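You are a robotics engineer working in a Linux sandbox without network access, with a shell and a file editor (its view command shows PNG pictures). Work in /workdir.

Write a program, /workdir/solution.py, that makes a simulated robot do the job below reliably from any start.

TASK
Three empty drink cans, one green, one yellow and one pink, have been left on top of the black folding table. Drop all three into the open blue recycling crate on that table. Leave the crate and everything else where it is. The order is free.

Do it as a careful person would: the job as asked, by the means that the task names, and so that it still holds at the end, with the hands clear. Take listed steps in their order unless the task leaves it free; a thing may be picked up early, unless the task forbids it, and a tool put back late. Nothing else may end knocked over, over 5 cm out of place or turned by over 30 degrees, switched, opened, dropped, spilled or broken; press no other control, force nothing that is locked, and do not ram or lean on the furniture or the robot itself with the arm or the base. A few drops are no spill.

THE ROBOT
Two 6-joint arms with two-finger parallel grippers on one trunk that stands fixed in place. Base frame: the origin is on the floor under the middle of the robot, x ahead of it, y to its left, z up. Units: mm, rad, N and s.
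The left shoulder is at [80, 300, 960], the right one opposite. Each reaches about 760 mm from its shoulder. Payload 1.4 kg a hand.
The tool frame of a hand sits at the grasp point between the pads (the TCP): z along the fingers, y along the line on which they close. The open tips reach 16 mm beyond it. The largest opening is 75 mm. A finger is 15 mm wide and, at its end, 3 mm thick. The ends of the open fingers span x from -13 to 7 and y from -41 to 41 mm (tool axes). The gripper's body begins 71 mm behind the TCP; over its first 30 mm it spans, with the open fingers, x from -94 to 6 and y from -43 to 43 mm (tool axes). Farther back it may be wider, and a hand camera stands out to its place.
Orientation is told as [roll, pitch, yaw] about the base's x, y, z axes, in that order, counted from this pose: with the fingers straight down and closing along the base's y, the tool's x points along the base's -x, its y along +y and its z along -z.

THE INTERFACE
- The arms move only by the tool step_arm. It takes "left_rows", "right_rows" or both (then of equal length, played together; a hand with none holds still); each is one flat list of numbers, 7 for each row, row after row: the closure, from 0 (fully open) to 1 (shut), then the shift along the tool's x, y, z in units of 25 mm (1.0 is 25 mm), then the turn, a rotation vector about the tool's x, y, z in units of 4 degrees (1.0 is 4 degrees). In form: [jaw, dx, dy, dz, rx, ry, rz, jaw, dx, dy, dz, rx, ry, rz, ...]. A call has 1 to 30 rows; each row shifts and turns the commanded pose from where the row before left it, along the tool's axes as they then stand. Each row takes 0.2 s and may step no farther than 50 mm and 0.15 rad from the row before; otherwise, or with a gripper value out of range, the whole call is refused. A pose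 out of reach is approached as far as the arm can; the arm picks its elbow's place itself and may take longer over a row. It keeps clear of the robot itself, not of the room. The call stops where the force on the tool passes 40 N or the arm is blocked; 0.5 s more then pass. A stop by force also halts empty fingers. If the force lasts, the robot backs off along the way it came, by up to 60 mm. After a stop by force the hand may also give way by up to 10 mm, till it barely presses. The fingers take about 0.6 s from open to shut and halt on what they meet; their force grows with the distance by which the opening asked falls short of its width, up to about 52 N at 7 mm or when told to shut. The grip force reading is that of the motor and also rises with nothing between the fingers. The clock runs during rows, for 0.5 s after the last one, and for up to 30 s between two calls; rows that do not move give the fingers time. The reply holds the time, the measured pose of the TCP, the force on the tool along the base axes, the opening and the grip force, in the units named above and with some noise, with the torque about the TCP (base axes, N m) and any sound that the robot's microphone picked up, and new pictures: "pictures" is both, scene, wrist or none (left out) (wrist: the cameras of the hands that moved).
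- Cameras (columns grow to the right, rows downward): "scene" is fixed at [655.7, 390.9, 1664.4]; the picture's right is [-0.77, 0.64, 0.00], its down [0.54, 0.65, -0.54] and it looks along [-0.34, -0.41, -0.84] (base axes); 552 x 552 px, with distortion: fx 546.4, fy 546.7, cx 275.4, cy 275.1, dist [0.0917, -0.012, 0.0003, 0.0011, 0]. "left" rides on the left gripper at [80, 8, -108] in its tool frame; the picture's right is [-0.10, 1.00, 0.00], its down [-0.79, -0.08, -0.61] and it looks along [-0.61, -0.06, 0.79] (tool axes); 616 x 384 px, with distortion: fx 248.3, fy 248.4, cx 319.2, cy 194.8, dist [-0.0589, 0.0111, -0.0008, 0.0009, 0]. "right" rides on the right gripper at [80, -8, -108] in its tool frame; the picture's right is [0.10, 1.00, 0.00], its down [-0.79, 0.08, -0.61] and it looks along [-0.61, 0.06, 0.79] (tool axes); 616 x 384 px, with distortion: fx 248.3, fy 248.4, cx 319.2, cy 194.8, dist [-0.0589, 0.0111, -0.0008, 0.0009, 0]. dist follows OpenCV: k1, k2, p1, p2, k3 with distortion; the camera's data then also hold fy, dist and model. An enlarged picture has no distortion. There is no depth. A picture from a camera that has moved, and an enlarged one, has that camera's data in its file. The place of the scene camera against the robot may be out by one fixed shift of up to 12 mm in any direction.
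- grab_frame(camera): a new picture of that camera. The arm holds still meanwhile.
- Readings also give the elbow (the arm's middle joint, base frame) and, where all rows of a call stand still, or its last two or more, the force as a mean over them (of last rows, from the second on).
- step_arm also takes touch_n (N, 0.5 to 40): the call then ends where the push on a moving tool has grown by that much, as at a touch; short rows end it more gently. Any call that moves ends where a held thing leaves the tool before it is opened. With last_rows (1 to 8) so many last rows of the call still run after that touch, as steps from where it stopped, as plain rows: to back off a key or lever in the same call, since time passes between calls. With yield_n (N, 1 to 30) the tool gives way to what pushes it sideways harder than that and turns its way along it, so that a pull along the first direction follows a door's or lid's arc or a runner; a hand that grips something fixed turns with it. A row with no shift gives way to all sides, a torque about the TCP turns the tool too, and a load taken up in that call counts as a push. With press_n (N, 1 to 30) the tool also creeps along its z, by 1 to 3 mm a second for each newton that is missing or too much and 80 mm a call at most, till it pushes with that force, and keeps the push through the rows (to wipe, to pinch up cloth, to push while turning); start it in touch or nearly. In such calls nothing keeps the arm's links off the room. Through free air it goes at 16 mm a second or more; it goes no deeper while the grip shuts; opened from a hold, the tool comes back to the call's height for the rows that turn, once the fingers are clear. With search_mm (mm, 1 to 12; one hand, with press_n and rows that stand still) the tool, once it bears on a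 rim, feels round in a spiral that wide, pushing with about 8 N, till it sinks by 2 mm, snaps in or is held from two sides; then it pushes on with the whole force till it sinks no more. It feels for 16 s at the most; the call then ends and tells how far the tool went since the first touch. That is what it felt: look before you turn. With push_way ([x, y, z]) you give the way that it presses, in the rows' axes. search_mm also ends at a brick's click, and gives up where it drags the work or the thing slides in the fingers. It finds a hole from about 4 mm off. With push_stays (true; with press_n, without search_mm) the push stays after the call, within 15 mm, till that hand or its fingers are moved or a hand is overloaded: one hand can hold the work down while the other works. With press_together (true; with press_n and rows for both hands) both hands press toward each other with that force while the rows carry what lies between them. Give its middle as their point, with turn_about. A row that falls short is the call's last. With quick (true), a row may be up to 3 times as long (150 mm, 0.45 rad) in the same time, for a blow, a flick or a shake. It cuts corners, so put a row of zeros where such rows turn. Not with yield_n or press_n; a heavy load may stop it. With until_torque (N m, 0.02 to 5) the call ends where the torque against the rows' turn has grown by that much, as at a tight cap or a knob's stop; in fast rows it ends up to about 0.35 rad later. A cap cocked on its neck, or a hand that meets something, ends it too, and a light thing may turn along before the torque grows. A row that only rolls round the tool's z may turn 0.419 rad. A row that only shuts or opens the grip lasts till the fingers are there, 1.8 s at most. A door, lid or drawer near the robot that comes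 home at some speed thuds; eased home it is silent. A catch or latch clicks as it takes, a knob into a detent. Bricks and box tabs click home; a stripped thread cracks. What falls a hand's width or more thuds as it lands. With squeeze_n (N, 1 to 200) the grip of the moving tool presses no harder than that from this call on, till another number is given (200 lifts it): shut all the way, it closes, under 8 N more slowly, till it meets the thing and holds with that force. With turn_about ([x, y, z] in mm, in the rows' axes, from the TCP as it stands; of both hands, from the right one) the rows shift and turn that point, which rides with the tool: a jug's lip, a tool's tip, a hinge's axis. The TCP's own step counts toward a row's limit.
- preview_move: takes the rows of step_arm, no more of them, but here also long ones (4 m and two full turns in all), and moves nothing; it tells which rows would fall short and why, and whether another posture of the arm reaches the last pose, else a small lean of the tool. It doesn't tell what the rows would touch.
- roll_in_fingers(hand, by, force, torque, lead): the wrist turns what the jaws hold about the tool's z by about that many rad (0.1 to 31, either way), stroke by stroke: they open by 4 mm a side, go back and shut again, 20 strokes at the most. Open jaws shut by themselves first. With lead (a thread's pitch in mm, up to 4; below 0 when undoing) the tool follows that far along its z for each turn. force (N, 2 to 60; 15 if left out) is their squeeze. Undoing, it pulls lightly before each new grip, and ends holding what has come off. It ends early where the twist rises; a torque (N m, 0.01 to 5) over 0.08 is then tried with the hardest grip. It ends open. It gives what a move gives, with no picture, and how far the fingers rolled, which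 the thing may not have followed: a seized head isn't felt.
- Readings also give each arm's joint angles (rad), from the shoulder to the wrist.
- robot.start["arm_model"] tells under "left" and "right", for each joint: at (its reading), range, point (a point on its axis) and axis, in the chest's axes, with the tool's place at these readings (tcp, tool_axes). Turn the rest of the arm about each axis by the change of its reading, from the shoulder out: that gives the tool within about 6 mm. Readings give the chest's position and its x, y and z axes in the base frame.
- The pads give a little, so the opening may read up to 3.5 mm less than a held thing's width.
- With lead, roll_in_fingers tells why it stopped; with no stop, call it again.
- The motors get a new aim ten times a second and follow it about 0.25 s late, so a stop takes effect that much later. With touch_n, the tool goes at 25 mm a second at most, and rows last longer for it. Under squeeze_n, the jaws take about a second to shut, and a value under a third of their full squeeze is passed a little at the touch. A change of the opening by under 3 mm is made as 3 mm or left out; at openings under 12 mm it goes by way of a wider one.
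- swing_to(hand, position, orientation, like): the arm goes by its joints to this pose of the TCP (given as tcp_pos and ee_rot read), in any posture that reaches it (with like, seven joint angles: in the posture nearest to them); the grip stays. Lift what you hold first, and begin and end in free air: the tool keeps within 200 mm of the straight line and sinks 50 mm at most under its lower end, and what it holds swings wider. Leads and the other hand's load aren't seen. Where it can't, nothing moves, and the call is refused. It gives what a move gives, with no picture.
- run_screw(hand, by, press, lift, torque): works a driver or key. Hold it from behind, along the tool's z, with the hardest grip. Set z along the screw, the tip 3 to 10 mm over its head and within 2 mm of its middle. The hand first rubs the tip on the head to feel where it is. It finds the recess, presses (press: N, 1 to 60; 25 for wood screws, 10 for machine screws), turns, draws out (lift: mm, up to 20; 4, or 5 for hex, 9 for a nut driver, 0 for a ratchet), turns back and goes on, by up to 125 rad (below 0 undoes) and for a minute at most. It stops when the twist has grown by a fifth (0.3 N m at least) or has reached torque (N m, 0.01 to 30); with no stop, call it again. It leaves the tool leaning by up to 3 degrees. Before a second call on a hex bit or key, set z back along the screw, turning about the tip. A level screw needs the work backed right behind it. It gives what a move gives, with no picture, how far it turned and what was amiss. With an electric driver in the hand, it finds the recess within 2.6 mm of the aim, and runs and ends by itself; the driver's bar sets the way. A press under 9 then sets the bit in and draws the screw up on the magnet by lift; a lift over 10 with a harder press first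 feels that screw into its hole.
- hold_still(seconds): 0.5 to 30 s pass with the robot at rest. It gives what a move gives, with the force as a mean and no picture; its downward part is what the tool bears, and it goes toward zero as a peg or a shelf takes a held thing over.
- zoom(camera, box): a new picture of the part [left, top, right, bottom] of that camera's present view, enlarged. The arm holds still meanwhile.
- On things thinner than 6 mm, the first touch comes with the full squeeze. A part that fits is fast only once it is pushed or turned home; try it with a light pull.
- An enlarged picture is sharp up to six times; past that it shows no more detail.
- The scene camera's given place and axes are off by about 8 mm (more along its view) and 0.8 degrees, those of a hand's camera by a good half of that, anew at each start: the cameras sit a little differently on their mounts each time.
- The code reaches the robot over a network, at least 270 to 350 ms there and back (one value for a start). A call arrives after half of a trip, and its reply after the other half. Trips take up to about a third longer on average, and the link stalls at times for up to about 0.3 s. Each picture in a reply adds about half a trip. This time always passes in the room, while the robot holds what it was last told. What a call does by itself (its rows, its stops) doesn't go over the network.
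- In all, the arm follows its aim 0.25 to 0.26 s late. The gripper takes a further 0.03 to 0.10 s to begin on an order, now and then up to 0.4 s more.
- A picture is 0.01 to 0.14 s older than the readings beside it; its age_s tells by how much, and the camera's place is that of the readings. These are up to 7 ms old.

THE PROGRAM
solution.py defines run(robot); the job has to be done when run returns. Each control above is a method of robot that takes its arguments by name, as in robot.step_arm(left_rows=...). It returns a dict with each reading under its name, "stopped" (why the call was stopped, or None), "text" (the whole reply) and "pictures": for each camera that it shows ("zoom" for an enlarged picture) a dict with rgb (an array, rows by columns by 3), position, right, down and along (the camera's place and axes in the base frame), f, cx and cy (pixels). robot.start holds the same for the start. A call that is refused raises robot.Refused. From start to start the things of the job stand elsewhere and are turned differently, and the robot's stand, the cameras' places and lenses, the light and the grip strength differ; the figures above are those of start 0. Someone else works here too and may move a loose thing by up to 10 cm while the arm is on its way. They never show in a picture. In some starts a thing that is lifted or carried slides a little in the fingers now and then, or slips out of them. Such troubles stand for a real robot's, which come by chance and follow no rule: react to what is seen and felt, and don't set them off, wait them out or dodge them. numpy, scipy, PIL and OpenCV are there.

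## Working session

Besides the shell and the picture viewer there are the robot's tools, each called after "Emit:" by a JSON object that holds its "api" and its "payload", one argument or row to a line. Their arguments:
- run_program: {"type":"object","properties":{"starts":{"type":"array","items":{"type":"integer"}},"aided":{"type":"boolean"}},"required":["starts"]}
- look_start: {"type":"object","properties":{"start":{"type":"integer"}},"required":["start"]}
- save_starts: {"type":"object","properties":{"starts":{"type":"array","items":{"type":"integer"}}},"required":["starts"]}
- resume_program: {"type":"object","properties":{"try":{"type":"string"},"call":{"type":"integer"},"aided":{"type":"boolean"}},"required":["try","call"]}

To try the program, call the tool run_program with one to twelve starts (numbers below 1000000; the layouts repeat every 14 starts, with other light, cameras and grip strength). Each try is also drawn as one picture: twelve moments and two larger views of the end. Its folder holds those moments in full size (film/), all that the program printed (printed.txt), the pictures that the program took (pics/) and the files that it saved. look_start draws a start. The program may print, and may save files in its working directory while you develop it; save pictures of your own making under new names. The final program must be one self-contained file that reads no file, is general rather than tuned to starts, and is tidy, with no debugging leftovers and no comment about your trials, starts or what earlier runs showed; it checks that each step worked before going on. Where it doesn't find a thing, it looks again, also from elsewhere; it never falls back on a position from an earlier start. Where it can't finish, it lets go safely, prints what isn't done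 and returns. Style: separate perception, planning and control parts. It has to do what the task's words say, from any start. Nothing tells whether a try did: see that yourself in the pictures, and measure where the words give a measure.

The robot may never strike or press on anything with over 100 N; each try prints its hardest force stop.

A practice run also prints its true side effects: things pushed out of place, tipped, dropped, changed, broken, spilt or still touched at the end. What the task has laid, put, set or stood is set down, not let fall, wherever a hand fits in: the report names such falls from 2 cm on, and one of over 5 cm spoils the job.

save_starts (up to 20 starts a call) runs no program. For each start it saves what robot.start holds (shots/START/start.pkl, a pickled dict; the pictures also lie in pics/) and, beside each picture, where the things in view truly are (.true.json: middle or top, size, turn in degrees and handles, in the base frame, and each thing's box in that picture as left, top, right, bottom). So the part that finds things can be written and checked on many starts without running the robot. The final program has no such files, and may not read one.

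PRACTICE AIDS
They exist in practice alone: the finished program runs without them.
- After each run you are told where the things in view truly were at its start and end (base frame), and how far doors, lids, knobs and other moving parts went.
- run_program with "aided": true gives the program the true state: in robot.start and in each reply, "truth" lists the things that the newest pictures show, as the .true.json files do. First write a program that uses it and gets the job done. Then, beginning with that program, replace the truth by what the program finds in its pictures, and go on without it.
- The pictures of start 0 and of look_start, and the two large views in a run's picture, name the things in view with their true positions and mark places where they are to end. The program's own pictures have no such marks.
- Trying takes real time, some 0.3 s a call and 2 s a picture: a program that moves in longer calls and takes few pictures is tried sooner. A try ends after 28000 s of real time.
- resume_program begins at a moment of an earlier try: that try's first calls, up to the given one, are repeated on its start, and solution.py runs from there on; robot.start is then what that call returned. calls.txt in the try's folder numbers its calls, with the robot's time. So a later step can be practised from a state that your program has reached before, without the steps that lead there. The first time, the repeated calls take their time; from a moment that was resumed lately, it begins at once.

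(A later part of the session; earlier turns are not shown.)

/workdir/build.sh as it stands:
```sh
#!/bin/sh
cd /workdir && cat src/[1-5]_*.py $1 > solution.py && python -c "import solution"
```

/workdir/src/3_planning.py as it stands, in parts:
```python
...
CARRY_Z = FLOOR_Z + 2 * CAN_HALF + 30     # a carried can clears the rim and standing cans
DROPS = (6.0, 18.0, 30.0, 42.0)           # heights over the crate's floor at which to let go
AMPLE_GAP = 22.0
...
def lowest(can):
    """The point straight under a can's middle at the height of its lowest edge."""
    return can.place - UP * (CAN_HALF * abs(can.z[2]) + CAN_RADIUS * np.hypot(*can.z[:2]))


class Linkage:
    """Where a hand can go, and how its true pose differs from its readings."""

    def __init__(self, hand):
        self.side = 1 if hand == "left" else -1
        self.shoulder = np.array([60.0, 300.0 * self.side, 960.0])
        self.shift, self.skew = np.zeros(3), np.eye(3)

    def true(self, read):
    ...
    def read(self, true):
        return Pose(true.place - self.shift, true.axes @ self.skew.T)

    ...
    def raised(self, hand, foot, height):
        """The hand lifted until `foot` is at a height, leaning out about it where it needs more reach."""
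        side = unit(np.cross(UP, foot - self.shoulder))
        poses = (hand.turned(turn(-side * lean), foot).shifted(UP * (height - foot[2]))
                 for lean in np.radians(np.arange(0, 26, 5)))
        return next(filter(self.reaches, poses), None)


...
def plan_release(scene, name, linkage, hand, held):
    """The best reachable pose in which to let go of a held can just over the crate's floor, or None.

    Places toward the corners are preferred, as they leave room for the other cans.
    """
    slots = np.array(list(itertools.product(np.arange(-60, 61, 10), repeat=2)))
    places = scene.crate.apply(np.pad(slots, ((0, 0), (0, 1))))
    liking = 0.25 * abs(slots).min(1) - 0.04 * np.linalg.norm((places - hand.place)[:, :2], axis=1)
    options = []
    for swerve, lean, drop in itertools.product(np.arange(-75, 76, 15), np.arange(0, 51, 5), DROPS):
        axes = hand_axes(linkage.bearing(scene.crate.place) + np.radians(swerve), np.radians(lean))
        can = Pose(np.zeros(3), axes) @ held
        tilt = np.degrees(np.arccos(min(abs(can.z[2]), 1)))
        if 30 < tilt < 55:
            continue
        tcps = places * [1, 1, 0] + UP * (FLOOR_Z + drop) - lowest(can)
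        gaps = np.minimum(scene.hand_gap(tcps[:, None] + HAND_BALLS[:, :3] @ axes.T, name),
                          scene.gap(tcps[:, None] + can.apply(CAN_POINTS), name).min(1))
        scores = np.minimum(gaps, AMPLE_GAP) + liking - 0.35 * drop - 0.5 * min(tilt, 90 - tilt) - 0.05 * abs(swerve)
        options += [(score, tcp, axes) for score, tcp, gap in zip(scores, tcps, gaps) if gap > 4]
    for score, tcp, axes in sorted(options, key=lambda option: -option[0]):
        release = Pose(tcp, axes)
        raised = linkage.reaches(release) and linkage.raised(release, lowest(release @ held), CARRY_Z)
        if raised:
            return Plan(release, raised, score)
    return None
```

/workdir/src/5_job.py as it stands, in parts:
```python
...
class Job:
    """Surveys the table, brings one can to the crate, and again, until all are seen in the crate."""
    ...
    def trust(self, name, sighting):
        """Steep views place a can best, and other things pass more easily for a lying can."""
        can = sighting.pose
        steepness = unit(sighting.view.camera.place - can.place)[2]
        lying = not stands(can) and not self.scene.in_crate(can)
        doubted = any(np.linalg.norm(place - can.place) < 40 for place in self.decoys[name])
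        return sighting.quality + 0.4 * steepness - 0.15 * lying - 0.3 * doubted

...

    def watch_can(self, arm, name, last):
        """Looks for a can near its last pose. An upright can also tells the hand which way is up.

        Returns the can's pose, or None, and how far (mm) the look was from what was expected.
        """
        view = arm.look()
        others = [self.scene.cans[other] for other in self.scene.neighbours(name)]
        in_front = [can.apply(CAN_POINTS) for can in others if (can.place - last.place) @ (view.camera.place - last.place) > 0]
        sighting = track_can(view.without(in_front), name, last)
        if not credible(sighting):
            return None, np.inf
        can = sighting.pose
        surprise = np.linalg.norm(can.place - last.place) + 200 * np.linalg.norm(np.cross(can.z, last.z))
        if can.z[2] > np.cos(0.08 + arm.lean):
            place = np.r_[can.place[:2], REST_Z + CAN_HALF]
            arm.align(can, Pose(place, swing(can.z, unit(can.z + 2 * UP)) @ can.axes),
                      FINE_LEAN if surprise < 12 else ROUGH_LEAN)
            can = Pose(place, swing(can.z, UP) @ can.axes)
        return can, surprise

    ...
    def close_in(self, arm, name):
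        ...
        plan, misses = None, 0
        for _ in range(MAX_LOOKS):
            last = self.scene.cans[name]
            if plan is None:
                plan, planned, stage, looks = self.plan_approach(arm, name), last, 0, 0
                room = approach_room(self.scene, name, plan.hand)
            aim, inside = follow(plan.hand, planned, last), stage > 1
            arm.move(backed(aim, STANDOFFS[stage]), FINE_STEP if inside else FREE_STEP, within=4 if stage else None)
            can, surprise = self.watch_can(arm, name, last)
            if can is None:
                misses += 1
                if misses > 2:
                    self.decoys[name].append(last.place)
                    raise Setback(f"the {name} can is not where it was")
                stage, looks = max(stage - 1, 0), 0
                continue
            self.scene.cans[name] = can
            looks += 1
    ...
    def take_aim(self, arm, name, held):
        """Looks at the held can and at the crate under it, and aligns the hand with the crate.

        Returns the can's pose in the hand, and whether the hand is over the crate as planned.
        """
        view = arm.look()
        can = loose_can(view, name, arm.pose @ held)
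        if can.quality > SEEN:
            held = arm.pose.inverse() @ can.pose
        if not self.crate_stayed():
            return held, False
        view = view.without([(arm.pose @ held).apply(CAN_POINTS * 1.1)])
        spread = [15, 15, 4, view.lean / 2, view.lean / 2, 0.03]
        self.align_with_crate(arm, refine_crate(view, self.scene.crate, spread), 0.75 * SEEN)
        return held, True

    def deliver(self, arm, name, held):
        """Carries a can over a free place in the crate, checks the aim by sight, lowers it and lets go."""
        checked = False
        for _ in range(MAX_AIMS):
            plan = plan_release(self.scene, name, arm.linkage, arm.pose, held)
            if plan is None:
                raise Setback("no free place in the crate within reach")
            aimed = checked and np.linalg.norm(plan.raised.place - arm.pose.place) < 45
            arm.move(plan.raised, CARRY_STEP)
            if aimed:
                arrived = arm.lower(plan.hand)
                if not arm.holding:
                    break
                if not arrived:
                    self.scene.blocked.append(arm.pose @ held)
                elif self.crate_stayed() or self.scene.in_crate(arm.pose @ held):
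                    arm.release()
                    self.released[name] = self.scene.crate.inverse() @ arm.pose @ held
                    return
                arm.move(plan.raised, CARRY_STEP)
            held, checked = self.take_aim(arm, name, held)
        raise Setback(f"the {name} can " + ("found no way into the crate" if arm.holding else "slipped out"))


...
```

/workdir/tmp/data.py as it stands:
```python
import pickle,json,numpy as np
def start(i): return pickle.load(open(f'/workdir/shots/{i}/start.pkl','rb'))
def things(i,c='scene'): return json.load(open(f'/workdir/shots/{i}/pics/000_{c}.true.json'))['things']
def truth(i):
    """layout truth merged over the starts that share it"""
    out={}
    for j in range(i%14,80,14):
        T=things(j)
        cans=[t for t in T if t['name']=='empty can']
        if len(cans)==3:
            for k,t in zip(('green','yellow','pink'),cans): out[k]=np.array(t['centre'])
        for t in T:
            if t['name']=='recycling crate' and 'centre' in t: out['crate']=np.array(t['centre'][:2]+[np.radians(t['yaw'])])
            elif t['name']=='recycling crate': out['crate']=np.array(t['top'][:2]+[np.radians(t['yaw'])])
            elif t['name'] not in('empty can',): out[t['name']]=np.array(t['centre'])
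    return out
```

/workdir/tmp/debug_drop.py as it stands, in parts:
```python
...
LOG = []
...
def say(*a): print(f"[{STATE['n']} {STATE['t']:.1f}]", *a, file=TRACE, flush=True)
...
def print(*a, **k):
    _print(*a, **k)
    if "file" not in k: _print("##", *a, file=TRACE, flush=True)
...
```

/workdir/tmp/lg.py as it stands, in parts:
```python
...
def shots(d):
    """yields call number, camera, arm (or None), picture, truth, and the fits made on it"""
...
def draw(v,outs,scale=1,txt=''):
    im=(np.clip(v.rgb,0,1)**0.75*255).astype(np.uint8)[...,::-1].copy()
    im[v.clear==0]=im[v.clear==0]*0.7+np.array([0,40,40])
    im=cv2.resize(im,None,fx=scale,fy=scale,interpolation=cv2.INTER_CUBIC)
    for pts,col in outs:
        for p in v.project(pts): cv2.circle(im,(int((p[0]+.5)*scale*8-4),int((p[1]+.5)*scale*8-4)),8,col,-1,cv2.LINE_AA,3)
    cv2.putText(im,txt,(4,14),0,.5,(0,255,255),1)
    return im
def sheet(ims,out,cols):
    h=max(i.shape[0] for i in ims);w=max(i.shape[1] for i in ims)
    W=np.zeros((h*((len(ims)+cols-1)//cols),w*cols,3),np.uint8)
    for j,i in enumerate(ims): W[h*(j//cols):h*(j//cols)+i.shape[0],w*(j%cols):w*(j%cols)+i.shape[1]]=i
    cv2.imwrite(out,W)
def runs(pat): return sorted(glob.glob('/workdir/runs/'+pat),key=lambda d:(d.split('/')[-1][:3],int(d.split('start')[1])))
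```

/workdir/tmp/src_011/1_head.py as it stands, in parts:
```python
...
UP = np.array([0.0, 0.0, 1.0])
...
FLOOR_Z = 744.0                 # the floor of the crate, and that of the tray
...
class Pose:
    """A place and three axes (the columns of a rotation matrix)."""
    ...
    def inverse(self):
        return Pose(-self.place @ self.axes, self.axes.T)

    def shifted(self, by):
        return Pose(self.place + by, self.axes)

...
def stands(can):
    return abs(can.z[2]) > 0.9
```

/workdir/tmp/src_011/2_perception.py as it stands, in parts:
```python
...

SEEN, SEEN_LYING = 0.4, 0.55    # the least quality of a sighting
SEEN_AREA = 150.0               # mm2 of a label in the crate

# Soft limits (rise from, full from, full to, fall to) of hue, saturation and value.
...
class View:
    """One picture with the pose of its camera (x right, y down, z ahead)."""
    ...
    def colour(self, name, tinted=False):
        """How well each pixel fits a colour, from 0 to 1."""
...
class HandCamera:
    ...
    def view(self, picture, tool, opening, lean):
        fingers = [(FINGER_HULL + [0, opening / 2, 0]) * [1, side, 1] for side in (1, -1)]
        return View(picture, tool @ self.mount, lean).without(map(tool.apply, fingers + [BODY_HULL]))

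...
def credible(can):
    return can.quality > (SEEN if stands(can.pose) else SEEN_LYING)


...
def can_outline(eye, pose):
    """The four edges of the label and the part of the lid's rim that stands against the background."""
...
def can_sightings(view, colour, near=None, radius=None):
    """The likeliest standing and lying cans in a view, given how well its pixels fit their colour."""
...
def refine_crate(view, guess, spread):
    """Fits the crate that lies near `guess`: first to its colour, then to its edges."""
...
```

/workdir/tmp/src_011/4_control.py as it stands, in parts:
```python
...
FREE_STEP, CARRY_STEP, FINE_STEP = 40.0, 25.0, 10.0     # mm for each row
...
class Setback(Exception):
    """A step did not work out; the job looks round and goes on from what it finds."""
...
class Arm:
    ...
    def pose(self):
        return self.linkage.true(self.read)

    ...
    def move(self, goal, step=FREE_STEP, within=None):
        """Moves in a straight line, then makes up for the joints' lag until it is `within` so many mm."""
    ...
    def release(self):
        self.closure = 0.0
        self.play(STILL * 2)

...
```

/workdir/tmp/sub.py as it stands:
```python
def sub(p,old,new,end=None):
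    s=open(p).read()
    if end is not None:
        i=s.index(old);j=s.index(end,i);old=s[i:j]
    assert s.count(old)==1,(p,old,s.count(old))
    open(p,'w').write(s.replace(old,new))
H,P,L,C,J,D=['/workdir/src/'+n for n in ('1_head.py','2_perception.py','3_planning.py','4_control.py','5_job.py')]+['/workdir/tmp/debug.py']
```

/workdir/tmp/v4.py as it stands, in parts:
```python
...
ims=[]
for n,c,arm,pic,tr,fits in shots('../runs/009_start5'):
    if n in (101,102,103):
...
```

Emit:
{"api": "run_program", "payload": {
  "starts": [33,35,36,37,38,39],
  "aided": true
}}

```text
start 33: the program ran to its end; ended at 205 s after 135 calls; force stops 0; side effects: none; picture: runs/012_start33/film.png
truly, at the start (base frame, mm): empty can middle [490.0, -320.0, 805.0], turned 133.0 degrees; recycling crate top [571.0, -41.0, 744.0], turned -82.0 degrees; empty can middle [631.0, -293.0, 805.0], turned 131.0 degrees; empty can middle [437.0, 156.0, 801.0], turned -176.0 degrees; bunch of bananas middle [520.0, 430.0, 773.0], turned -90.0 degrees
truly, at the end (base frame, mm): empty can middle [531.0, 27.0, 777.0], turned 100.0 degrees; empty can middle [650.0, -23.0, 805.0], turned -26.0 degrees; empty can middle [550.0, -70.0, 777.0], turned 67.0 degrees; bunch of bananas middle [520.0, 430.0, 773.0], turned -90.0 degrees
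Setback: test drop.
Setback: test drop.
Setback: test drop.
All three cans are in the crate.

start 35: the program ran to its end; ended at 640 s after 347 calls; force stops 0; side effects: crush can on the floor; picture: runs/012_start35/film.png
truly, at the start (base frame, mm): empty can middle [428.0, -271.0, 805.0], turned 93.0 degrees; recycling crate top [507.0, 64.0, 744.0], turned -2.0 degrees; empty can middle [573.0, -187.0, 805.0], turned 34.0 degrees; empty can middle [315.0, 235.0, 801.0], turned 133.0 degrees; bunch of bananas middle [470.0, 480.0, 773.0], turned -90.0 degrees; recycling crate middle [507.0, 64.0, 790.0], turned -2.0 degrees; tray middle [512.0, -320.0, 750.0], turned -90.0 degrees
truly, at the end (base frame, mm): empty can middle [568.0, 11.0, 805.0], turned -176.0 degrees; empty can middle [475.0, 43.0, 777.0], turned 130.0 degrees; empty can middle [297.0, 282.0, 33.0], turned -44.0 degrees; tray middle [512.0, -320.0, 750.0], turned -90.0 degrees; bunch of bananas middle [470.0, 480.0, 773.0], turned -90.0 degrees; recycling crate middle [507.0, 64.0, 790.0], turned -2.0 degrees
truly, parts that move: kitchen trash can lid turns from 0 (shut) to 94 (open) degrees: -0 at the start, -0 to -0 on the way, -0 at the end
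Setback: test drop.
Setback: test drop.
Setback: test drop.
Not done: the pink can was not found.

start 36: the program ran to its end; ended at 985 s after 594 calls; force stops 0; side effects: none; picture: runs/012_start36/film.png
truly, at the start (base frame, mm): empty can middle [462.0, -371.0, 805.0], turned 81.0 degrees; recycling crate top [571.0, -26.0, 744.0], turned 100.0 degrees; empty can middle [558.0, -276.0, 805.0], turned 171.0 degrees; empty can middle [367.0, 107.0, 801.0], turned -40.0 degrees; bunch of bananas middle [470.0, 430.0, 773.0], turned -90.0 degrees; tray middle [473.0, -370.0, 750.0], turned -90.0 degrees
truly, at the end (base frame, mm): empty can middle [544.0, -78.0, 776.0], turned 103.0 degrees; empty can middle [553.0, 15.0, 777.0], turned -85.0 degrees; empty can middle [151.0, 161.0, 78.0], turned 157.0 degrees; tray middle [472.0, -370.0, 750.0], turned -90.0 degrees; bunch of bananas middle [470.0, 430.0, 773.0], turned -90.0 degrees
Setback: test drop.
Setback: test drop.
Setback: test drop.
Setback: the yellow can is not where it was.
Setback: the yellow can is not where it was.
Setback: the yellow can is not where it was.
Setback: the yellow can is not where it was.
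Not done: the pink can was not found.

start 37: the program ran to its end; ended at 478 s after 280 calls; force stops 0; side effects: none; picture: runs/012_start37/film.png
truly, at the start (base frame, mm): empty can middle [392.0, -226.0, 805.0], turned 17.0 degrees; recycling crate top [444.0, 22.0, 744.0], turned 157.0 degrees; empty can middle [515.0, -267.0, 805.0], turned 94.0 degrees; empty can middle [413.0, 266.0, 801.0], turned -138.0 degrees; bunch of bananas middle [470.0, 480.0, 773.0], turned -90.0 degrees; tray middle [430.0, -357.0, 750.0], turned -90.0 degrees; recycling crate middle [444.0, 22.0, 790.0], turned 157.0 degrees
truly, at the end (base frame, mm): empty can middle [531.0, 48.0, 805.0], turned 93.0 degrees; empty can middle [444.0, 9.0, 777.0], turned 56.0 degrees; empty can middle [410.0, -50.0, 777.0], turned 59.0 degrees; tray middle [430.0, -357.0, 750.0], turned -90.0 degrees; bunch of bananas middle [470.0, 480.0, 773.0], turned -90.0 degrees; recycling crate middle [444.0, 22.0, 790.0], turned 157.0 degrees
truly, parts that move: kitchen trash can lid turns from 0 (shut) to 94 (open) degrees: -0 at the start, -0 to -0 on the way, -0 at the end
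Setback: test drop.
Setback: test drop.
Setback: test drop.
Setback: the green can is not where it was.
Setback: the green can is not where it was.
All three cans are in the crate.

start 38: the program ran to its end; ended at 563 s after 319 calls; force stops 0; side effects: none; picture: runs/012_start38/film.png
truly, at the start (base frame, mm): empty can middle [458.0, -229.0, 805.0], turned -52.0 degrees; recycling crate top [560.0, 27.0, 744.0], turned -177.0 degrees; empty can middle [586.0, -226.0, 805.0], turned 67.0 degrees; empty can middle [520.0, 224.0, 801.0], turned 16.0 degrees; recycling crate middle [560.0, 27.0, 790.0], turned -177.0 degrees; tray middle [530.0, -335.0, 750.0], turned -90.0 degrees
truly, at the end (base frame, mm): empty can middle [534.0, 1.0, 777.0], turned -84.0 degrees; empty can middle [517.0, 76.0, 777.0], turned 89.0 degrees; tray middle [530.0, -335.0, 750.0], turned -90.0 degrees
truly, parts that move: kitchen trash can lid turns from 0 (shut) to 94 (open) degrees: -0 at the start, -0 to -0 on the way, -0 at the end
Setback: test drop.
Setback: test drop.
Setback: test drop.
Setback: the green can is not where it was.
Not done: the pink can was not found.

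start 39: the program ran to its end; ended at 257 s after 162 calls; force stops 0; side effects: none; picture: runs/012_start39/film.png
truly, at the start (base frame, mm): empty can middle [435.0, -291.0, 805.0], turned -144.0 degrees; recycling crate top [509.0, -51.0, 744.0], turned 88.0 degrees; empty can middle [547.0, -303.0, 805.0], turned 113.0 degrees; empty can middle [523.0, 197.0, 801.0], turned -1.0 degrees; bunch of bananas middle [520.0, 430.0, 773.0], turned -90.0 degrees; recycling crate middle [509.0, -51.0, 790.0], turned 88.0 degrees; tray middle [480.0, -421.0, 750.0], turned -90.0 degrees
truly, at the end (base frame, mm): empty can middle [451.0, -98.0, 805.0], turned -100.0 degrees; recycling crate top [509.0, -51.0, 744.0], turned 88.0 degrees; empty can middle [566.0, -109.0, 805.0], turned -102.0 degrees; empty can middle [447.0, 16.0, 805.0], turned 38.0 degrees; tray middle [480.0, -421.0, 750.0], turned -90.0 degrees; bunch of bananas middle [520.0, 430.0, 773.0], turned -90.0 degrees; recycling crate middle [509.0, -51.0, 790.0], turned 88.0 degrees
Setback: test drop.
Setback: test drop.
Setback: test drop.
All three cans are in the crate.
```

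```bash
cd /workdir && for s in 35 36 38; do echo "=== $s"; grep -v "seen\|  held\|crate left\|crate right" runs/012_start$s/trace.txt | cut -c1-170 | awk '/TEST DROP/{c=7} c>0{print;c--}' ; done
```

```text
=== 35
[18 30.6] TEST DROP pink 0.31
[19 32.1]   !! None ['heard: thud, thud']
## Setback: test drop.
[20 33.9]   !! None ['heard: thud']
[53 96.1] scene: crate [499.2  70.5 790. ] {'green': ([422.0, -273.0, 800.0], 1.0, False), 'yellow': ([562.0, -185.0, 804.0], 1.0, False)}
[53 96.1] CHOOSE ('right', 'green')
[55 98.9]   track green q 0.92 [ 422.4 -283.4  798.7] d [  0.4 -10.7  -1.2] axis [-0.1 -1.4 57.3]
[70 120.2] TEST DROP green 0.22
[71 121.8]   !! None ['heard: thud']
## Setback: test drop.
[105 184.9] scene: crate [499.3  70.8 790. ] {'green': ([527.0, -97.0, 802.0], 1.0, False), 'yellow': ([561.0, -185.0, 807.0], 1.0, False)}
[105 184.9] CHOOSE ('right', 'yellow')
[107 188.5]   track yellow q 0.78 [ 565.5 -205.7  806.2] d [  4.5 -20.9  -0.7] axis [-1.5 -0.3 57.3]
[107 188.5]   track green q 0.70 [ 527.7 -116.8  796.9] d [  0.5 -19.4  -4.9] axis [-0.4 -0.3 57.3]
[125 215.3] TEST DROP yellow 0.42
## Setback: test drop.
[160 281.4] scene: crate [499.2  70.8 790. ] {'green': ([527.0, -97.0, 801.0], 1.0, False), 'yellow': ([424.0, -261.0, 772.0], -0.01, False)}
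[160 281.4] CHOOSE ('right', 'yellow')
[162 286.3]   track yellow q 0.94 [ 437.5 -281.6  774.9] d [ 13.1 -20.7   3.2] axis [ 18.  -54.3  -3. ]
[164 288.3]   track yellow q 0.88 [ 437.6 -282.7  774.8] d [ 0.1 -1.1 -0.1] axis [ 18.  -54.3  -2.8]
[166 290.4]   track yellow q 0.90 [ 437.1 -281.6  774.8] d [-0.6  1.1 -0.1] axis [ 18.1 -54.3  -3. ]
=== 36
[24 36.3] TEST DROP pink 0.41
## Setback: test drop.
[26 40.6]   !! None ['heard: thud']
[59 98.1] scene: crate [561.4 -54.2 790. ] {'green': ([452.0, -391.0, 802.0], 1.0, False), 'yellow': ([542.0, -307.0, 807.0], 1.0, False)}
[59 98.1] CHOOSE ('right', 'green')
[61 101.3]   track green q 0.94 [ 442.4 -405.4  809. ] d [ -9.9 -14.6   6.6] axis [-0.2 -0.3 57.3]
[61 101.3]   track yellow q 0.96 [ 538.6 -312.9  804. ] d [-3.4 -5.5 -2.7] axis [-0.2 -0.1 57.3]
[75 121.8] TEST DROP green 0.65
## Setback: test drop.
[110 183.7] scene: crate [561.3 -54.1 790. ] {'green': ([391.0, -324.0, 773.0], 0.02, False), 'yellow': ([541.0, -307.0, 808.0], 1.0, False)}
[110 183.7] CHOOSE ('right', 'yellow')
[112 187.0]   track yellow q 0.95 [ 538.7 -308.5  805.7] d [-2.4 -1.3 -2.4] axis [-0.4 -0.3 57.3]
[112 187.0]   track green q 0.00 [ 390.7 -324.   772.8] d [0. 0. 0.] axis [-20.7 -53.4   1.3]
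[115 190.5]   track yellow q 0.87 [ 539.1 -306.3  802.2] d [ 0.4  2.2 -0.8] axis [-0.3 -0.2 57.3]
[125 206.1] TEST DROP yellow 0.64
## Setback: test drop.
[160 267.3] scene: crate [561.4 -54.2 790. ] {'green': ([391.0, -324.0, 773.0], 0.02, False), 'yellow': ([549.0, -278.0, 783.0], 0.08, False)}
[160 267.3] CHOOSE ('right', 'green')
[162 270.9]   track green q 0.93 [ 383.  -338.8  773.4] d [ -7.7 -14.8   0.7] axis [-20.8 -53.4   1.4]
[164 272.7]   track green q 0.94 [ 382.7 -340.   773. ] d [-0.2 -1.2 -0.3] axis [-20.6 -53.4   1.8]
[167 275.8]   track green q 0.95 [ 381.3 -335.   772.1] d [-1.4  5.  -0.9] axis [-20.5 -53.5   1.5]
=== 38
[23 36.5] TEST DROP green 0.51
[24 38.0]   !! None ['heard: thud']
## Setback: test drop.
[28 40.7] scene: crate [537.2  27.3 790. ] {'green': ([540.0, -313.0, 776.0], 0.02, False), 'yellow': ([584.0, -224.0, 801.0], 1.0, False), 'pink': ([484.0, 225.0, 804.0]
[28 40.7] CHOOSE ('left', 'pink')
[30 48.1]   track pink q 0.92 [487.9 216.5 802.7] d [ 3.5 -8.3 -1.1] axis [-0.4 -0.3 57.3]
[32 50.5]   track pink q 0.91 [488.4 211.4 801.2] d [ 0.5 -5.1 -1.8] axis [-0.1 -0.2 57.3]
[43 68.1] TEST DROP pink 0.52
## Setback: test drop.
[45 72.3]   !! None ['heard: thud, thud']
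[78 132.4] scene: crate [537.6  27.3 790. ] {'green': ([527.0, -320.0, 786.0], 0.0, False), 'yellow': ([571.0, -232.0, 810.0], 1.0, False)}
[78 132.4] CHOOSE ('right', 'yellow')
[80 135.7]   track yellow q 0.85 [ 576.4 -248.9  807.2] d [  4.9 -16.9  -2.4] axis [-0.2 -0.1 57.3]
[80 135.7]   track green q 0.67 [ 531.  -334.3  775.5] d [  3.9 -14.  -10.8] axis [ 34.9 -45.5  -0.2]
[95 158.0] TEST DROP yellow 0.64
[96 159.4]   !! None ['heard: thud']
## Setback: test drop.
[130 223.9] scene: crate [537.8  27.6 790. ] {'green': ([526.0, -321.0, 787.0], -0.02, False), 'yellow': ([498.0, 62.0, 769.0], 0.02, True)}
[130 223.9] CHOOSE ('right', 'green')
[132 227.6]   track green q 0.95 [ 524.6 -334.5  782.1] d [ -1.8 -13.6  -4.9] axis [ 34.3 -45.9  -1.2]
[134 229.5]   track green q 0.92 [ 524.4 -334.2  781.3] d [-0.1  0.3 -0.8] axis [ 34.5 -45.7  -1.5]
```

View /workdir/runs/012_start36/film.png

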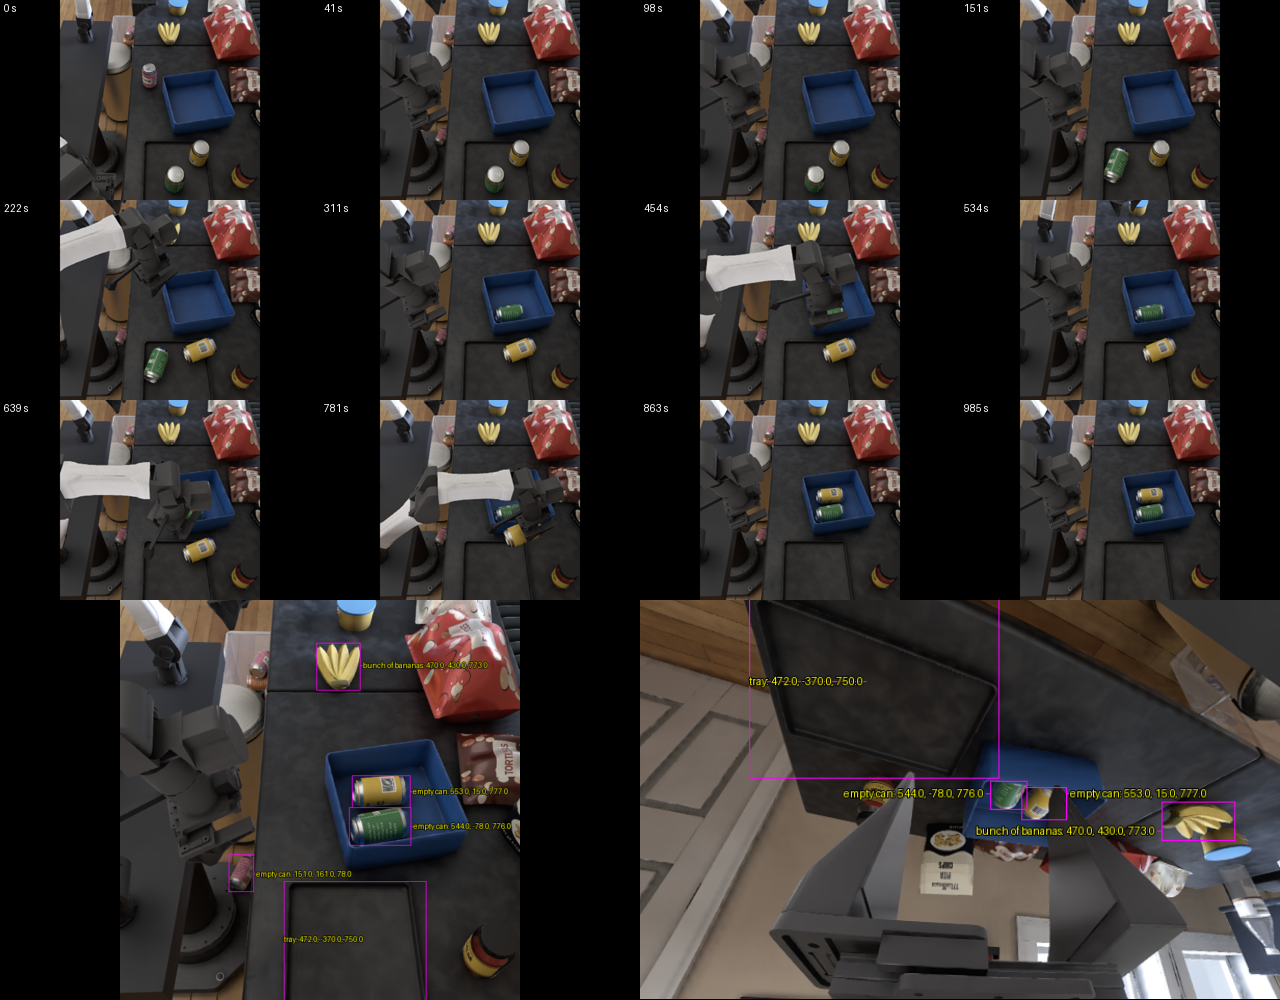

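```bash
cd /workdir && f(){ grep -v "seen\|crate left\|crate right" runs/012_start$1/trace.txt | cut -c1-150 | grep -B$2 -m1 "not where it was"; }; f 36 16; echo; f 37 14; echo; f 38 14
```

```text
[219 369.2] scene: crate [561.4 -54.2 790. ] {'green': ([527.0, -109.0, 777.0], 0.01, True), 'yellow': ([549.0, -278.0, 783.0], 0.08, False)}
[219 369.2] CHOOSE ('right', 'yellow')
[221 372.6]   track yellow q 0.83 [ 552.2 -290.8  784.6] d [  3.6 -12.8   1.4] axis [53.7 17.7  9.2]
[223 374.3]   track yellow q 0.91 [ 552.8 -290.7  784.6] d [ 0.6  0.1 -0. ] axis [53.6 17.8  9.9]
[227 378.7]   track yellow q 0.96 [ 553.1 -287.2  784.1] d [ 0.3  3.5 -0.4] axis [53.5 17.9 10.2]
[229 380.4]   track yellow q 0.94 [ 552.8 -286.9  784.3] d [-0.2  0.3  0.2] axis [53.5 17.9 10.1]
[231 382.8]   track yellow q 0.86 [ 553.1 -286.4  784.1] d [ 0.2  0.5 -0.1] axis [53.5 17.9 10.1]
[233 385.2]   held yellow q 0.34 d [-16.6  -4.6  -8.7] axis [52.6 21.6 -7.3] [53.4 17.1 11.7]
[233 385.2]   track yellow q 0.30 [ 555.1 -285.4  784.4] d [2.  1.  0.2] axis [53.4 17.1 11.7]
[236 389.1]   track yellow q 0.84 [ 553.4 -288.9  785.1] d [ 0.3 -2.5  1. ] axis [53.5 17.7 10.1]
[238 390.8]   track yellow q 0.83 [ 553.4 -289.1  785.1] d [ 0.  -0.2 -0. ] axis [53.5 17.7 10.1]
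[241 394.4]   held yellow q 0.47 d [0.3 0.1 0. ] axis [53.4 16.9 12.1] [53.4 16.9 11.9]
[241 394.4]   track yellow q 0.48 [ 555.2 -285.3  784.6] d [ 1.8  3.8 -0.5] axis [53.4 16.9 11.9]
[244 398.1]   track yellow q 0.84 [ 553.6 -288.8  785. ] d [ 0.2  0.3 -0.1] axis [53.5 17.7 10.3]
[247 401.6]   held yellow q 0.38 d [ 0.1  0.  -0. ] axis [53.4 17.  11.9] [53.4 17.  11.9]
[247 401.6]   track yellow q 0.38 [ 555.2 -285.8  784.6] d [ 1.6  3.  -0.4] axis [53.4 17.  11.9]
## Setback: the yellow can is not where it was.

[88 127.7]   in place [2.1 0.2 4.7] lean 4 shift [ 0.6 -4.6 -6.2] skew [-0.1  2.5  0.4]
[89 130.3]   grip 64.5 9.0
[91 133.9]   release green [ 60. -60.  -4.] at [529.3  64.3 847.8] lean 40 score -20.7
[93 139.7]   held green q 0.42 d [ 1.3  1.  -0.7] axis [35.1 29.9 34. ] [35.3 30.5 33.2]
[94 139.7]   release green [ 60. -60.  -4.] at [529.3  64.3 845.4] lean 35 score -5.4
[97 148.8]   lowered [-0.  -0.1 -0.9] 64.2 True
[134 219.4] scene: crate [450.5  32.8 790. ] {'green': ([528.0, 65.0, 843.0], 0.51, False), 'yellow': ([449.0, 18.0, 770.0], -0.0, True), 'pink': ([41
[134 219.4] CHOOSE ('left', 'green')
[136 223.0]   held green q 0.53 d [ 1.7  0.2 -2.4] axis [ 12.3 -56.    0.6] [ 12.4 -55.9   0.5]
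[136 223.0]   track green q 0.51 [606.   98.9 747.9] d [ 77.8  33.4 -95.4] axis [ 12.4 -55.9   0.5]
[138 225.0]   held green q 0.57 d [-2.8  1.3 -2.4] axis [-14.   55.5   1.2] [-9.9 56.4 -0.3]
[138 225.0]   track green q 0.48 [611.3  95.  753.5] d [ 83.   29.5 -89.8] axis [-9.9 56.4 -0.3]
[140 227.0]   held green q 0.57 d [-3.   2.3 -2.1] axis [-16.7  54.7   2.7] [-10.4  56.3   0.6]
[140 227.0]   track green q 0.49 [611.5  96.3 752.8] d [ 83.2  30.8 -90.5] axis [-10.4  56.3   0.6]
## Setback: the green can is not where it was.

[136 231.7]   track green q 0.91 [ 527.  -335.1  778.8] d [ 2.6 -0.9 -2.5] axis [ 34.5 -45.8  -0.7]
[138 233.6]   track green q 0.88 [ 527.2 -334.6  778.9] d [0.2 0.5 0.1] axis [ 34.5 -45.8  -0.8]
[140 236.0]   track green q 0.93 [ 528.  -335.1  778.2] d [ 0.8 -0.5 -0.7] axis [ 34.4 -45.8  -0.5]
[142 238.4]   held green q 0.45 d [-0.9  1.7 -0.4] axis [ 34.7 -45.6  -1.8] [ 34.4 -45.8   0.2]
[142 238.4]   track green q 0.41 [ 530.  -335.9  777. ] d [ 1.9 -0.8 -1.2] axis [ 34.4 -45.8   0.2]
[145 242.5]   track green q 0.95 [ 527.9 -333.2  777.2] d [-0.1  1.9 -1. ] axis [ 34.7 -45.6  -0.3]
[148 246.5]   held green q 0.45 d [ 0. -0.  0.] axis [ 34.6 -45.7  -0.1] [ 34.5 -45.7  -0.2]
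[148 246.5]   track green q 0.45 [ 530.5 -332.8  777.5] d [2.6 0.4 0.3] axis [ 34.5 -45.7  -0.2]
[151 250.6]   track green q 0.91 [ 518.5 -340.3  778.8] d [-9.4 -7.1  1.6] axis [ 34.5 -45.8  -0.3]
[153 252.6]   track green q 0.90 [ 518.9 -340.4  779.3] d [ 0.4 -0.1  0.4] axis [ 34.4 -45.9  -0.6]
[155 254.5]   track green q 0.92 [ 518.7 -340.6  779.1] d [-0.2 -0.2 -0.2] axis [ 34.3 -45.9  -0.6]
[158 258.3]   track green q 0.92 [ 519.7 -340.9  778. ] d [ 1.  -0.3 -1.1] axis [ 34.3 -45.9  -0.5]
[160 260.7]   held green q 0.54 d [ 0. -0.  0.] axis [ 34.3 -45.9  -0.4] [ 34.3 -45.9  -0.5]
[160 260.7]   track green q 0.54 [ 520.5 -340.5  777.5] d [ 0.8  0.4 -0.5] axis [ 34.3 -45.9  -0.5]
## Setback: the green can is not where it was.
```

```bash
cd /workdir/tmp && cat > v5.py <<'E'
from lg import *
ims=[]
for a in sys.argv[1:]:
  d,ns=a.split(':');ns=[int(x) for x in ns.split(',')]
  for n,c,arm,pic,tr,fits in shots('../runs/'+d):
    if n in ns:
        if arm:
            fs=[f for f in fits if f['n']==n and f['kind'] in('track','held')]
            v=arm.view();outs=[];q=0
            if fs:
                f=([f for f in fs if f['kind']=='track']+fs)[0];clear=v.clear
                v=View(pic,Pose(*f['cam']));v.clear=clear;outs=[(can_outline(v.camera.place,Pose(*f['pose']))[0],(0,0,255))];q=f['q']
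            im=draw(v,outs,1.2)[0:420,150:620]
        else: im=draw(View(pic),[],1)[60:480,40:510]
        cv2.putText(im,f"{d[-7:]} {n} {q if arm else 0:.2f}",(4,14),0,.5,(0,255,255),1);ims.append(im)
sheet(ims,'o.png',4)
E
python v5.py 012_start36:231,233,241 012_start38:140,142 012_start37:88,93,102,136,140; grep -n "" ../runs/012_start37/trace.txt | sed -n '/ 127.7/,/219.4/p' | cut -c1-170 | head -30
```

```text
93:[88 127.7]   held green q 0.50 d [-0.1 -0.9  0.4] axis [ -2.9 -57.2  -2. ] [ -2.9 -57.1  -3.2]
94:[88 127.7]   track green q 0.58 [ 401.8 -385.1  771.5] d [-0.2  0.6  0.1] axis [ -2.9 -57.1  -3.2]
95:[88 127.7]   in place [2.1 0.2 4.7] lean 4 shift [ 0.6 -4.6 -6.2] skew [-0.1  2.5  0.4]
96:[89 130.3]   grip 64.5 9.0
97:[91 133.9]   release green [ 60. -60.  -4.] at [529.3  64.3 847.8] lean 40 score -20.7
98:[93 139.7]   held green q 0.42 d [ 1.3  1.  -0.7] axis [35.1 29.9 34. ] [35.3 30.5 33.2]
99:[94 139.7]   crate right q 0.00 [0. 0. 0.] shift [ 0.6 -4.6 -6.2] skew [-0.1  2.5  0.4]
100:[94 139.7]   release green [ 60. -60.  -4.] at [529.3  64.3 845.4] lean 35 score -5.4
101:[97 148.8]   lowered [-0.  -0.1 -0.9] 64.2 True
102:[104 156.8]     seen green q 0.65 trust 0.71 [528.3  65.4 843.3] [0.8 0.4 0.5]
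103:[104 156.8]     seen green q 0.65 trust 0.69 [528.3  65.4 843.3] [0.8 0.4 0.5]
104:[104 156.8]     seen yellow q 0.76 trust 1.09 [448.5  18.1 769.7] [-0.8  0.6 -0. ]
105:[104 156.8]     seen yellow q 0.74 trust 1.06 [448.8  18.2 770. ] [-0.8  0.6 -0. ]
106:[104 156.8]     seen yellow q 0.56 trust 0.82 [437.5  28.4 782.5] [ 0.8 -0.6 -0. ]
107:[104 156.8]     seen yellow q 0.67 trust 0.93 [437.1  28.8 783. ] [ 0.8 -0.6 -0. ]
108:[104 156.8]     seen yellow q 0.65 trust 0.90 [437.    2.1 781.8] [-0.8  0.6  0.1]
109:[104 156.8]     seen pink q 0.58 trust 0.89 [417.8 -48.4 763.6] [-0.9  0.4 -0.1]
110:[104 156.8]     seen pink q 0.69 trust 0.94 [411.  -37.7 776.4] [ 0.9 -0.5 -0. ]
111:[107 166.2]     seen green q 0.65 trust 0.78 [528.3  65.4 843.3] [0.8 0.4 0.5]
112:[107 166.2]     seen yellow q 0.55 trust 0.88 [446.7  18.1 764.5] [ 0.5 -0.9 -0. ]
113:[107 166.2]     seen pink q 0.69 trust 1.00 [416.8 -43.  773.4] [ 0.9 -0.5  0. ]
114:[110 171.9]     seen green q 0.65 trust 0.75 [528.3  65.4 843.3] [0.8 0.4 0.5]
115:[110 171.9]     seen yellow q 0.65 trust 0.97 [447.7  13.7 783.7] [-0.8  0.6  0. ]
116:[110 171.9]     seen pink q 0.61 trust 0.95 [417.3 -41.3 775.8] [ 0.9 -0.5  0. ]
117:[113 178.0]     seen green q 0.65 trust 0.71 [528.3  65.4 843.3] [0.8 0.4 0.5]
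118:[113 178.0]     seen yellow q 0.56 trust 0.82 [439.8  26.2 781. ] [ 0.8 -0.6 -0. ]
119:[113 178.0]     seen yellow q 0.68 trust 0.94 [438.3  27.8 782.6] [ 0.8 -0.6 -0. ]
120:[113 178.0]     seen pink q 0.58 trust 0.82 [414.5 -47.5 780.4] [ 0.8 -0.5  0.1]
121:[116 184.2]     seen green q 0.65 trust 0.69 [528.3  65.4 843.3] [0.8 0.4 0.5]
122:[116 184.2]     seen yellow q 0.61 trust 0.85 [451.7  41.9 787.3] [-0.8  0.5 -0. ]
```

View /workdir/tmp/o.png

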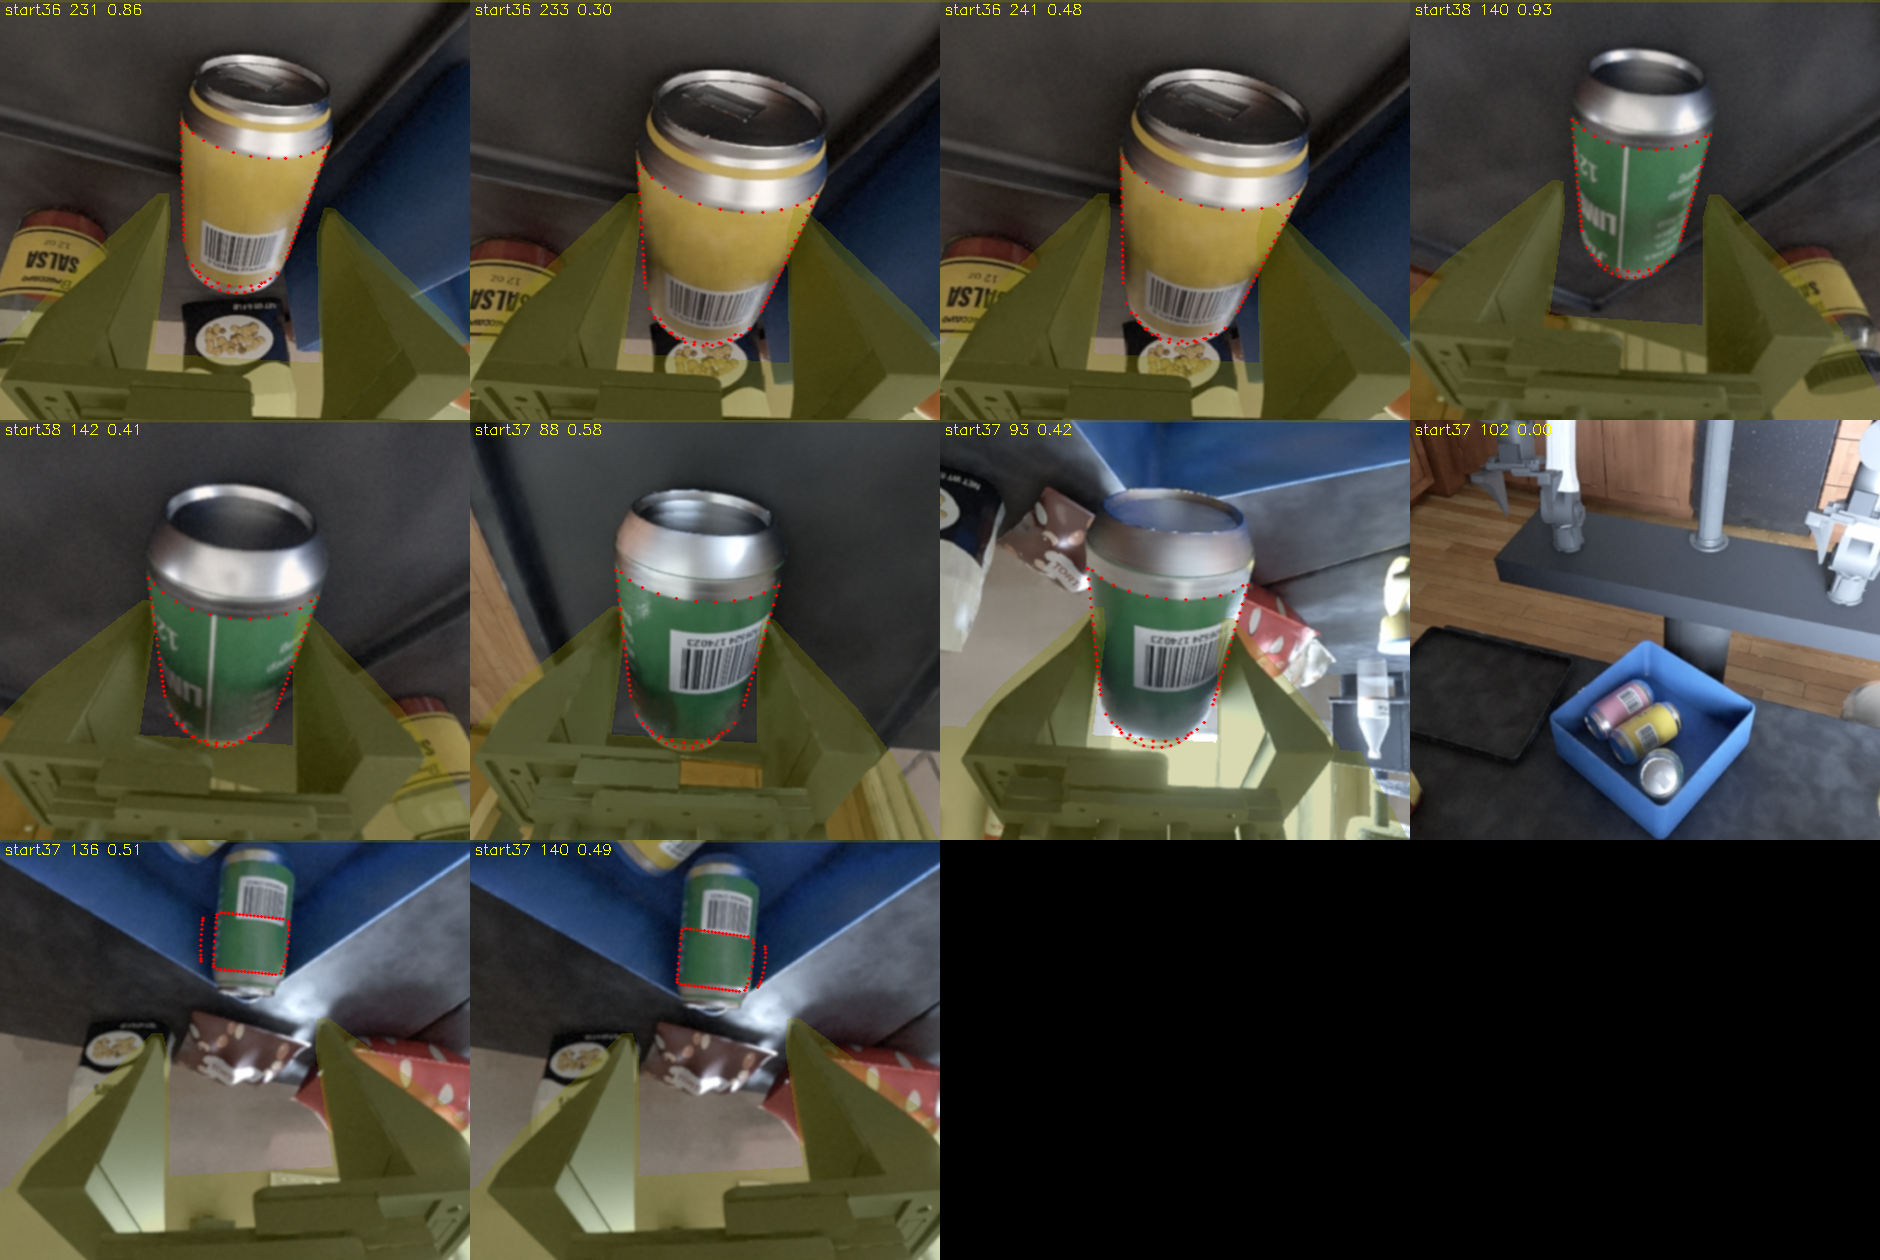

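```bash
cd /workdir/tmp && python - <<'E'
from sub import *
sub(J,'''        if not credible(sighting):
            return None, np.inf
        can = sighting.pose
        surprise = np.linalg.norm(can.place - last.place) + 200 * np.linalg.norm(np.cross(can.z, last.z))
''','''        can = sighting.pose
        surprise = np.linalg.norm(can.place - last.place) + 200 * np.linalg.norm(np.cross(can.z, last.z))
        if not (credible(sighting) or (sighting.quality > GLIMPSED and surprise < 12 and close)):
            return None, np.inf
''')
sub(J,"def watch_can(self, arm, name, last):","def watch_can(self, arm, name, last, close):")
sub(J,'''        Returns the can's pose, or None, and how far''','''        From `close` by the fingers hide much, so a poorer fit will do if it is where it should be.
        Returns the can's pose, or None, and how far''')
sub(J,"self.watch_can(arm, name, last)\n","self.watch_can(arm, name, last, inside)\n")
sub(J,"refine_crate(view, self.scene.crate, spread), 0.75 * SEEN)","refine_crate(view, self.scene.crate, spread), GLIMPSED)")
sub(P,"SEEN, SEEN_LYING = 0.4, 0.55    # the least quality of a sighting\n","SEEN, SEEN_LYING = 0.4, 0.55    # the least quality of a sighting\nGLIMPSED = 0.28                 # the same for a thing that is partly hidden and known to be there\n")
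sub(J,'''                    self.released[name] = self.scene.crate.inverse() @ arm.pose @ held
''','''                    self.released[name] = self.scene.crate.inverse() @ landed(arm.pose @ held)
''')
sub(L,'''class Linkage:''','''def landed(can):
    return can.shifted(UP * (FLOOR_Z - lowest(can)[2]))


class Linkage:''')
sub(L,"DROPS = (6.0, 18.0, 30.0, 42.0)           #","DROPS = (6.0, 18.0, 30.0, 42.0, 72.0)     #")
sub(L,'''        scores = np.minimum(gaps, AMPLE_GAP) + liking - 0.35 * drop - 0.5 * min(tilt, 90 - tilt) - 0.05 * abs(swerve)
''','''        cost = 0.01 * drop * (drop + 10) + 0.5 * min(tilt, 90 - tilt) + 0.05 * abs(swerve)
        scores = np.minimum(gaps, AMPLE_GAP) + liking - cost
''')
E
cat > jar.py <<'E'
from lg import *
import multiprocessing as mp
cv2.setNumThreads(1)
def go(d):
    out=[]
    for n,c,arm,pic,tr,fits in shots(d):
        if not arm or not tr or arm.closure or arm.opening<70: continue
        cans=[np.array(t['centre']) for t in tr if t['name']=='empty can']
        for t in tr:
            if t['name'] in('jar','bunch of bananas') and n%2==0:
                p=np.array(t['centre']);v=arm.view();dist=np.linalg.norm(v.camera.place-p)
                if dist<420:
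                    ss=[s for s in can_sightings(v,v.colour('yellow'),p,110) if all(np.linalg.norm(s.pose.place-c)>90 for c in cans)]
                    out.append((t['name']=='jar',dist,max([0]+[s.quality for s in ss if stands(s.pose)]),max([0]+[s.quality for s in ss if not stands(s.pose)])))
    return out
with mp.Pool(2) as P: R=np.array(sum(P.map(go,runs('011_*')+runs('012_*')),[]))
for k in (1,0): print('jar' if k else 'bananas',(R[:,0]==k).sum(),np.percentile(R[R[:,0]==k][:,1:],[0,50,90,99,100],axis=0).T.round(2).tolist())
E
time python jar.py
```

```text
jar 93 [[255.04, 346.55, 411.92, 419.47, 419.67], [0.0, 0.15, 0.33, 0.38, 0.39], [0.0, 0.21, 0.36, 0.41, 0.41]]
bananas 78 [[243.18, 337.13, 395.73, 418.82, 418.82], [0.0, 0.04, 0.12, 0.18, 0.2], [0.0, 0.07, 0.2, 0.3, 0.31]]
real	0m34.308s
user	1m0.944s
sys	0m4.541s
```

```bash
cd /workdir/tmp && cat > drop.py <<'E'


# ---- practice only: lets each can go once on the way, as if it had slipped; first aims at the jar
_deliver = Job.deliver
DROPS_DONE = []
def deliver(j, arm, name, held):
    if name not in DROPS_DONE:
        DROPS_DONE.append(name)
        dice = np.random.default_rng(int(abs(arm.read.place[0]) * 1000))
        plan = plan_release(j.scene, name, arm.linkage, arm.pose, held)
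        f = dice.uniform(-0.4, 0.8)
        goal = Pose(arm.pose.place + (f * (plan.raised.place - arm.pose.place) if f > 0 else UP * f * 250), arm.pose.axes)
        arm.move(goal, CARRY_STEP)
        say("TEST DROP", name, f"{f:.2f}")
        arm.release()
        raise Setback("test drop")
    _deliver(j, arm, name, held)
Job.deliver = deliver
_choose = Job.choose
def choose(j, names):
    jar = [t for _, _, r in LOG for t in r.get("truth") or [] if t["name"] == "jar"]
    if names == ["yellow"] and jar and "jar" not in DROPS_DONE:
        DROPS_DONE.append("jar")
        say("TEST JAR", jar[-1]["centre"])
        j.scene.cans["yellow"] = Pose(np.array(jar[-1]["centre"]) + [0, 0, 3], np.eye(3))
    return _choose(j, names)
Job.choose = choose
E
cd /workdir && cat tmp/debug.py tmp/drop.py > tmp/debug_drop.py && ./build.sh tmp/debug_drop.py && rm -f trace.txt
```

```text
(no output)
```

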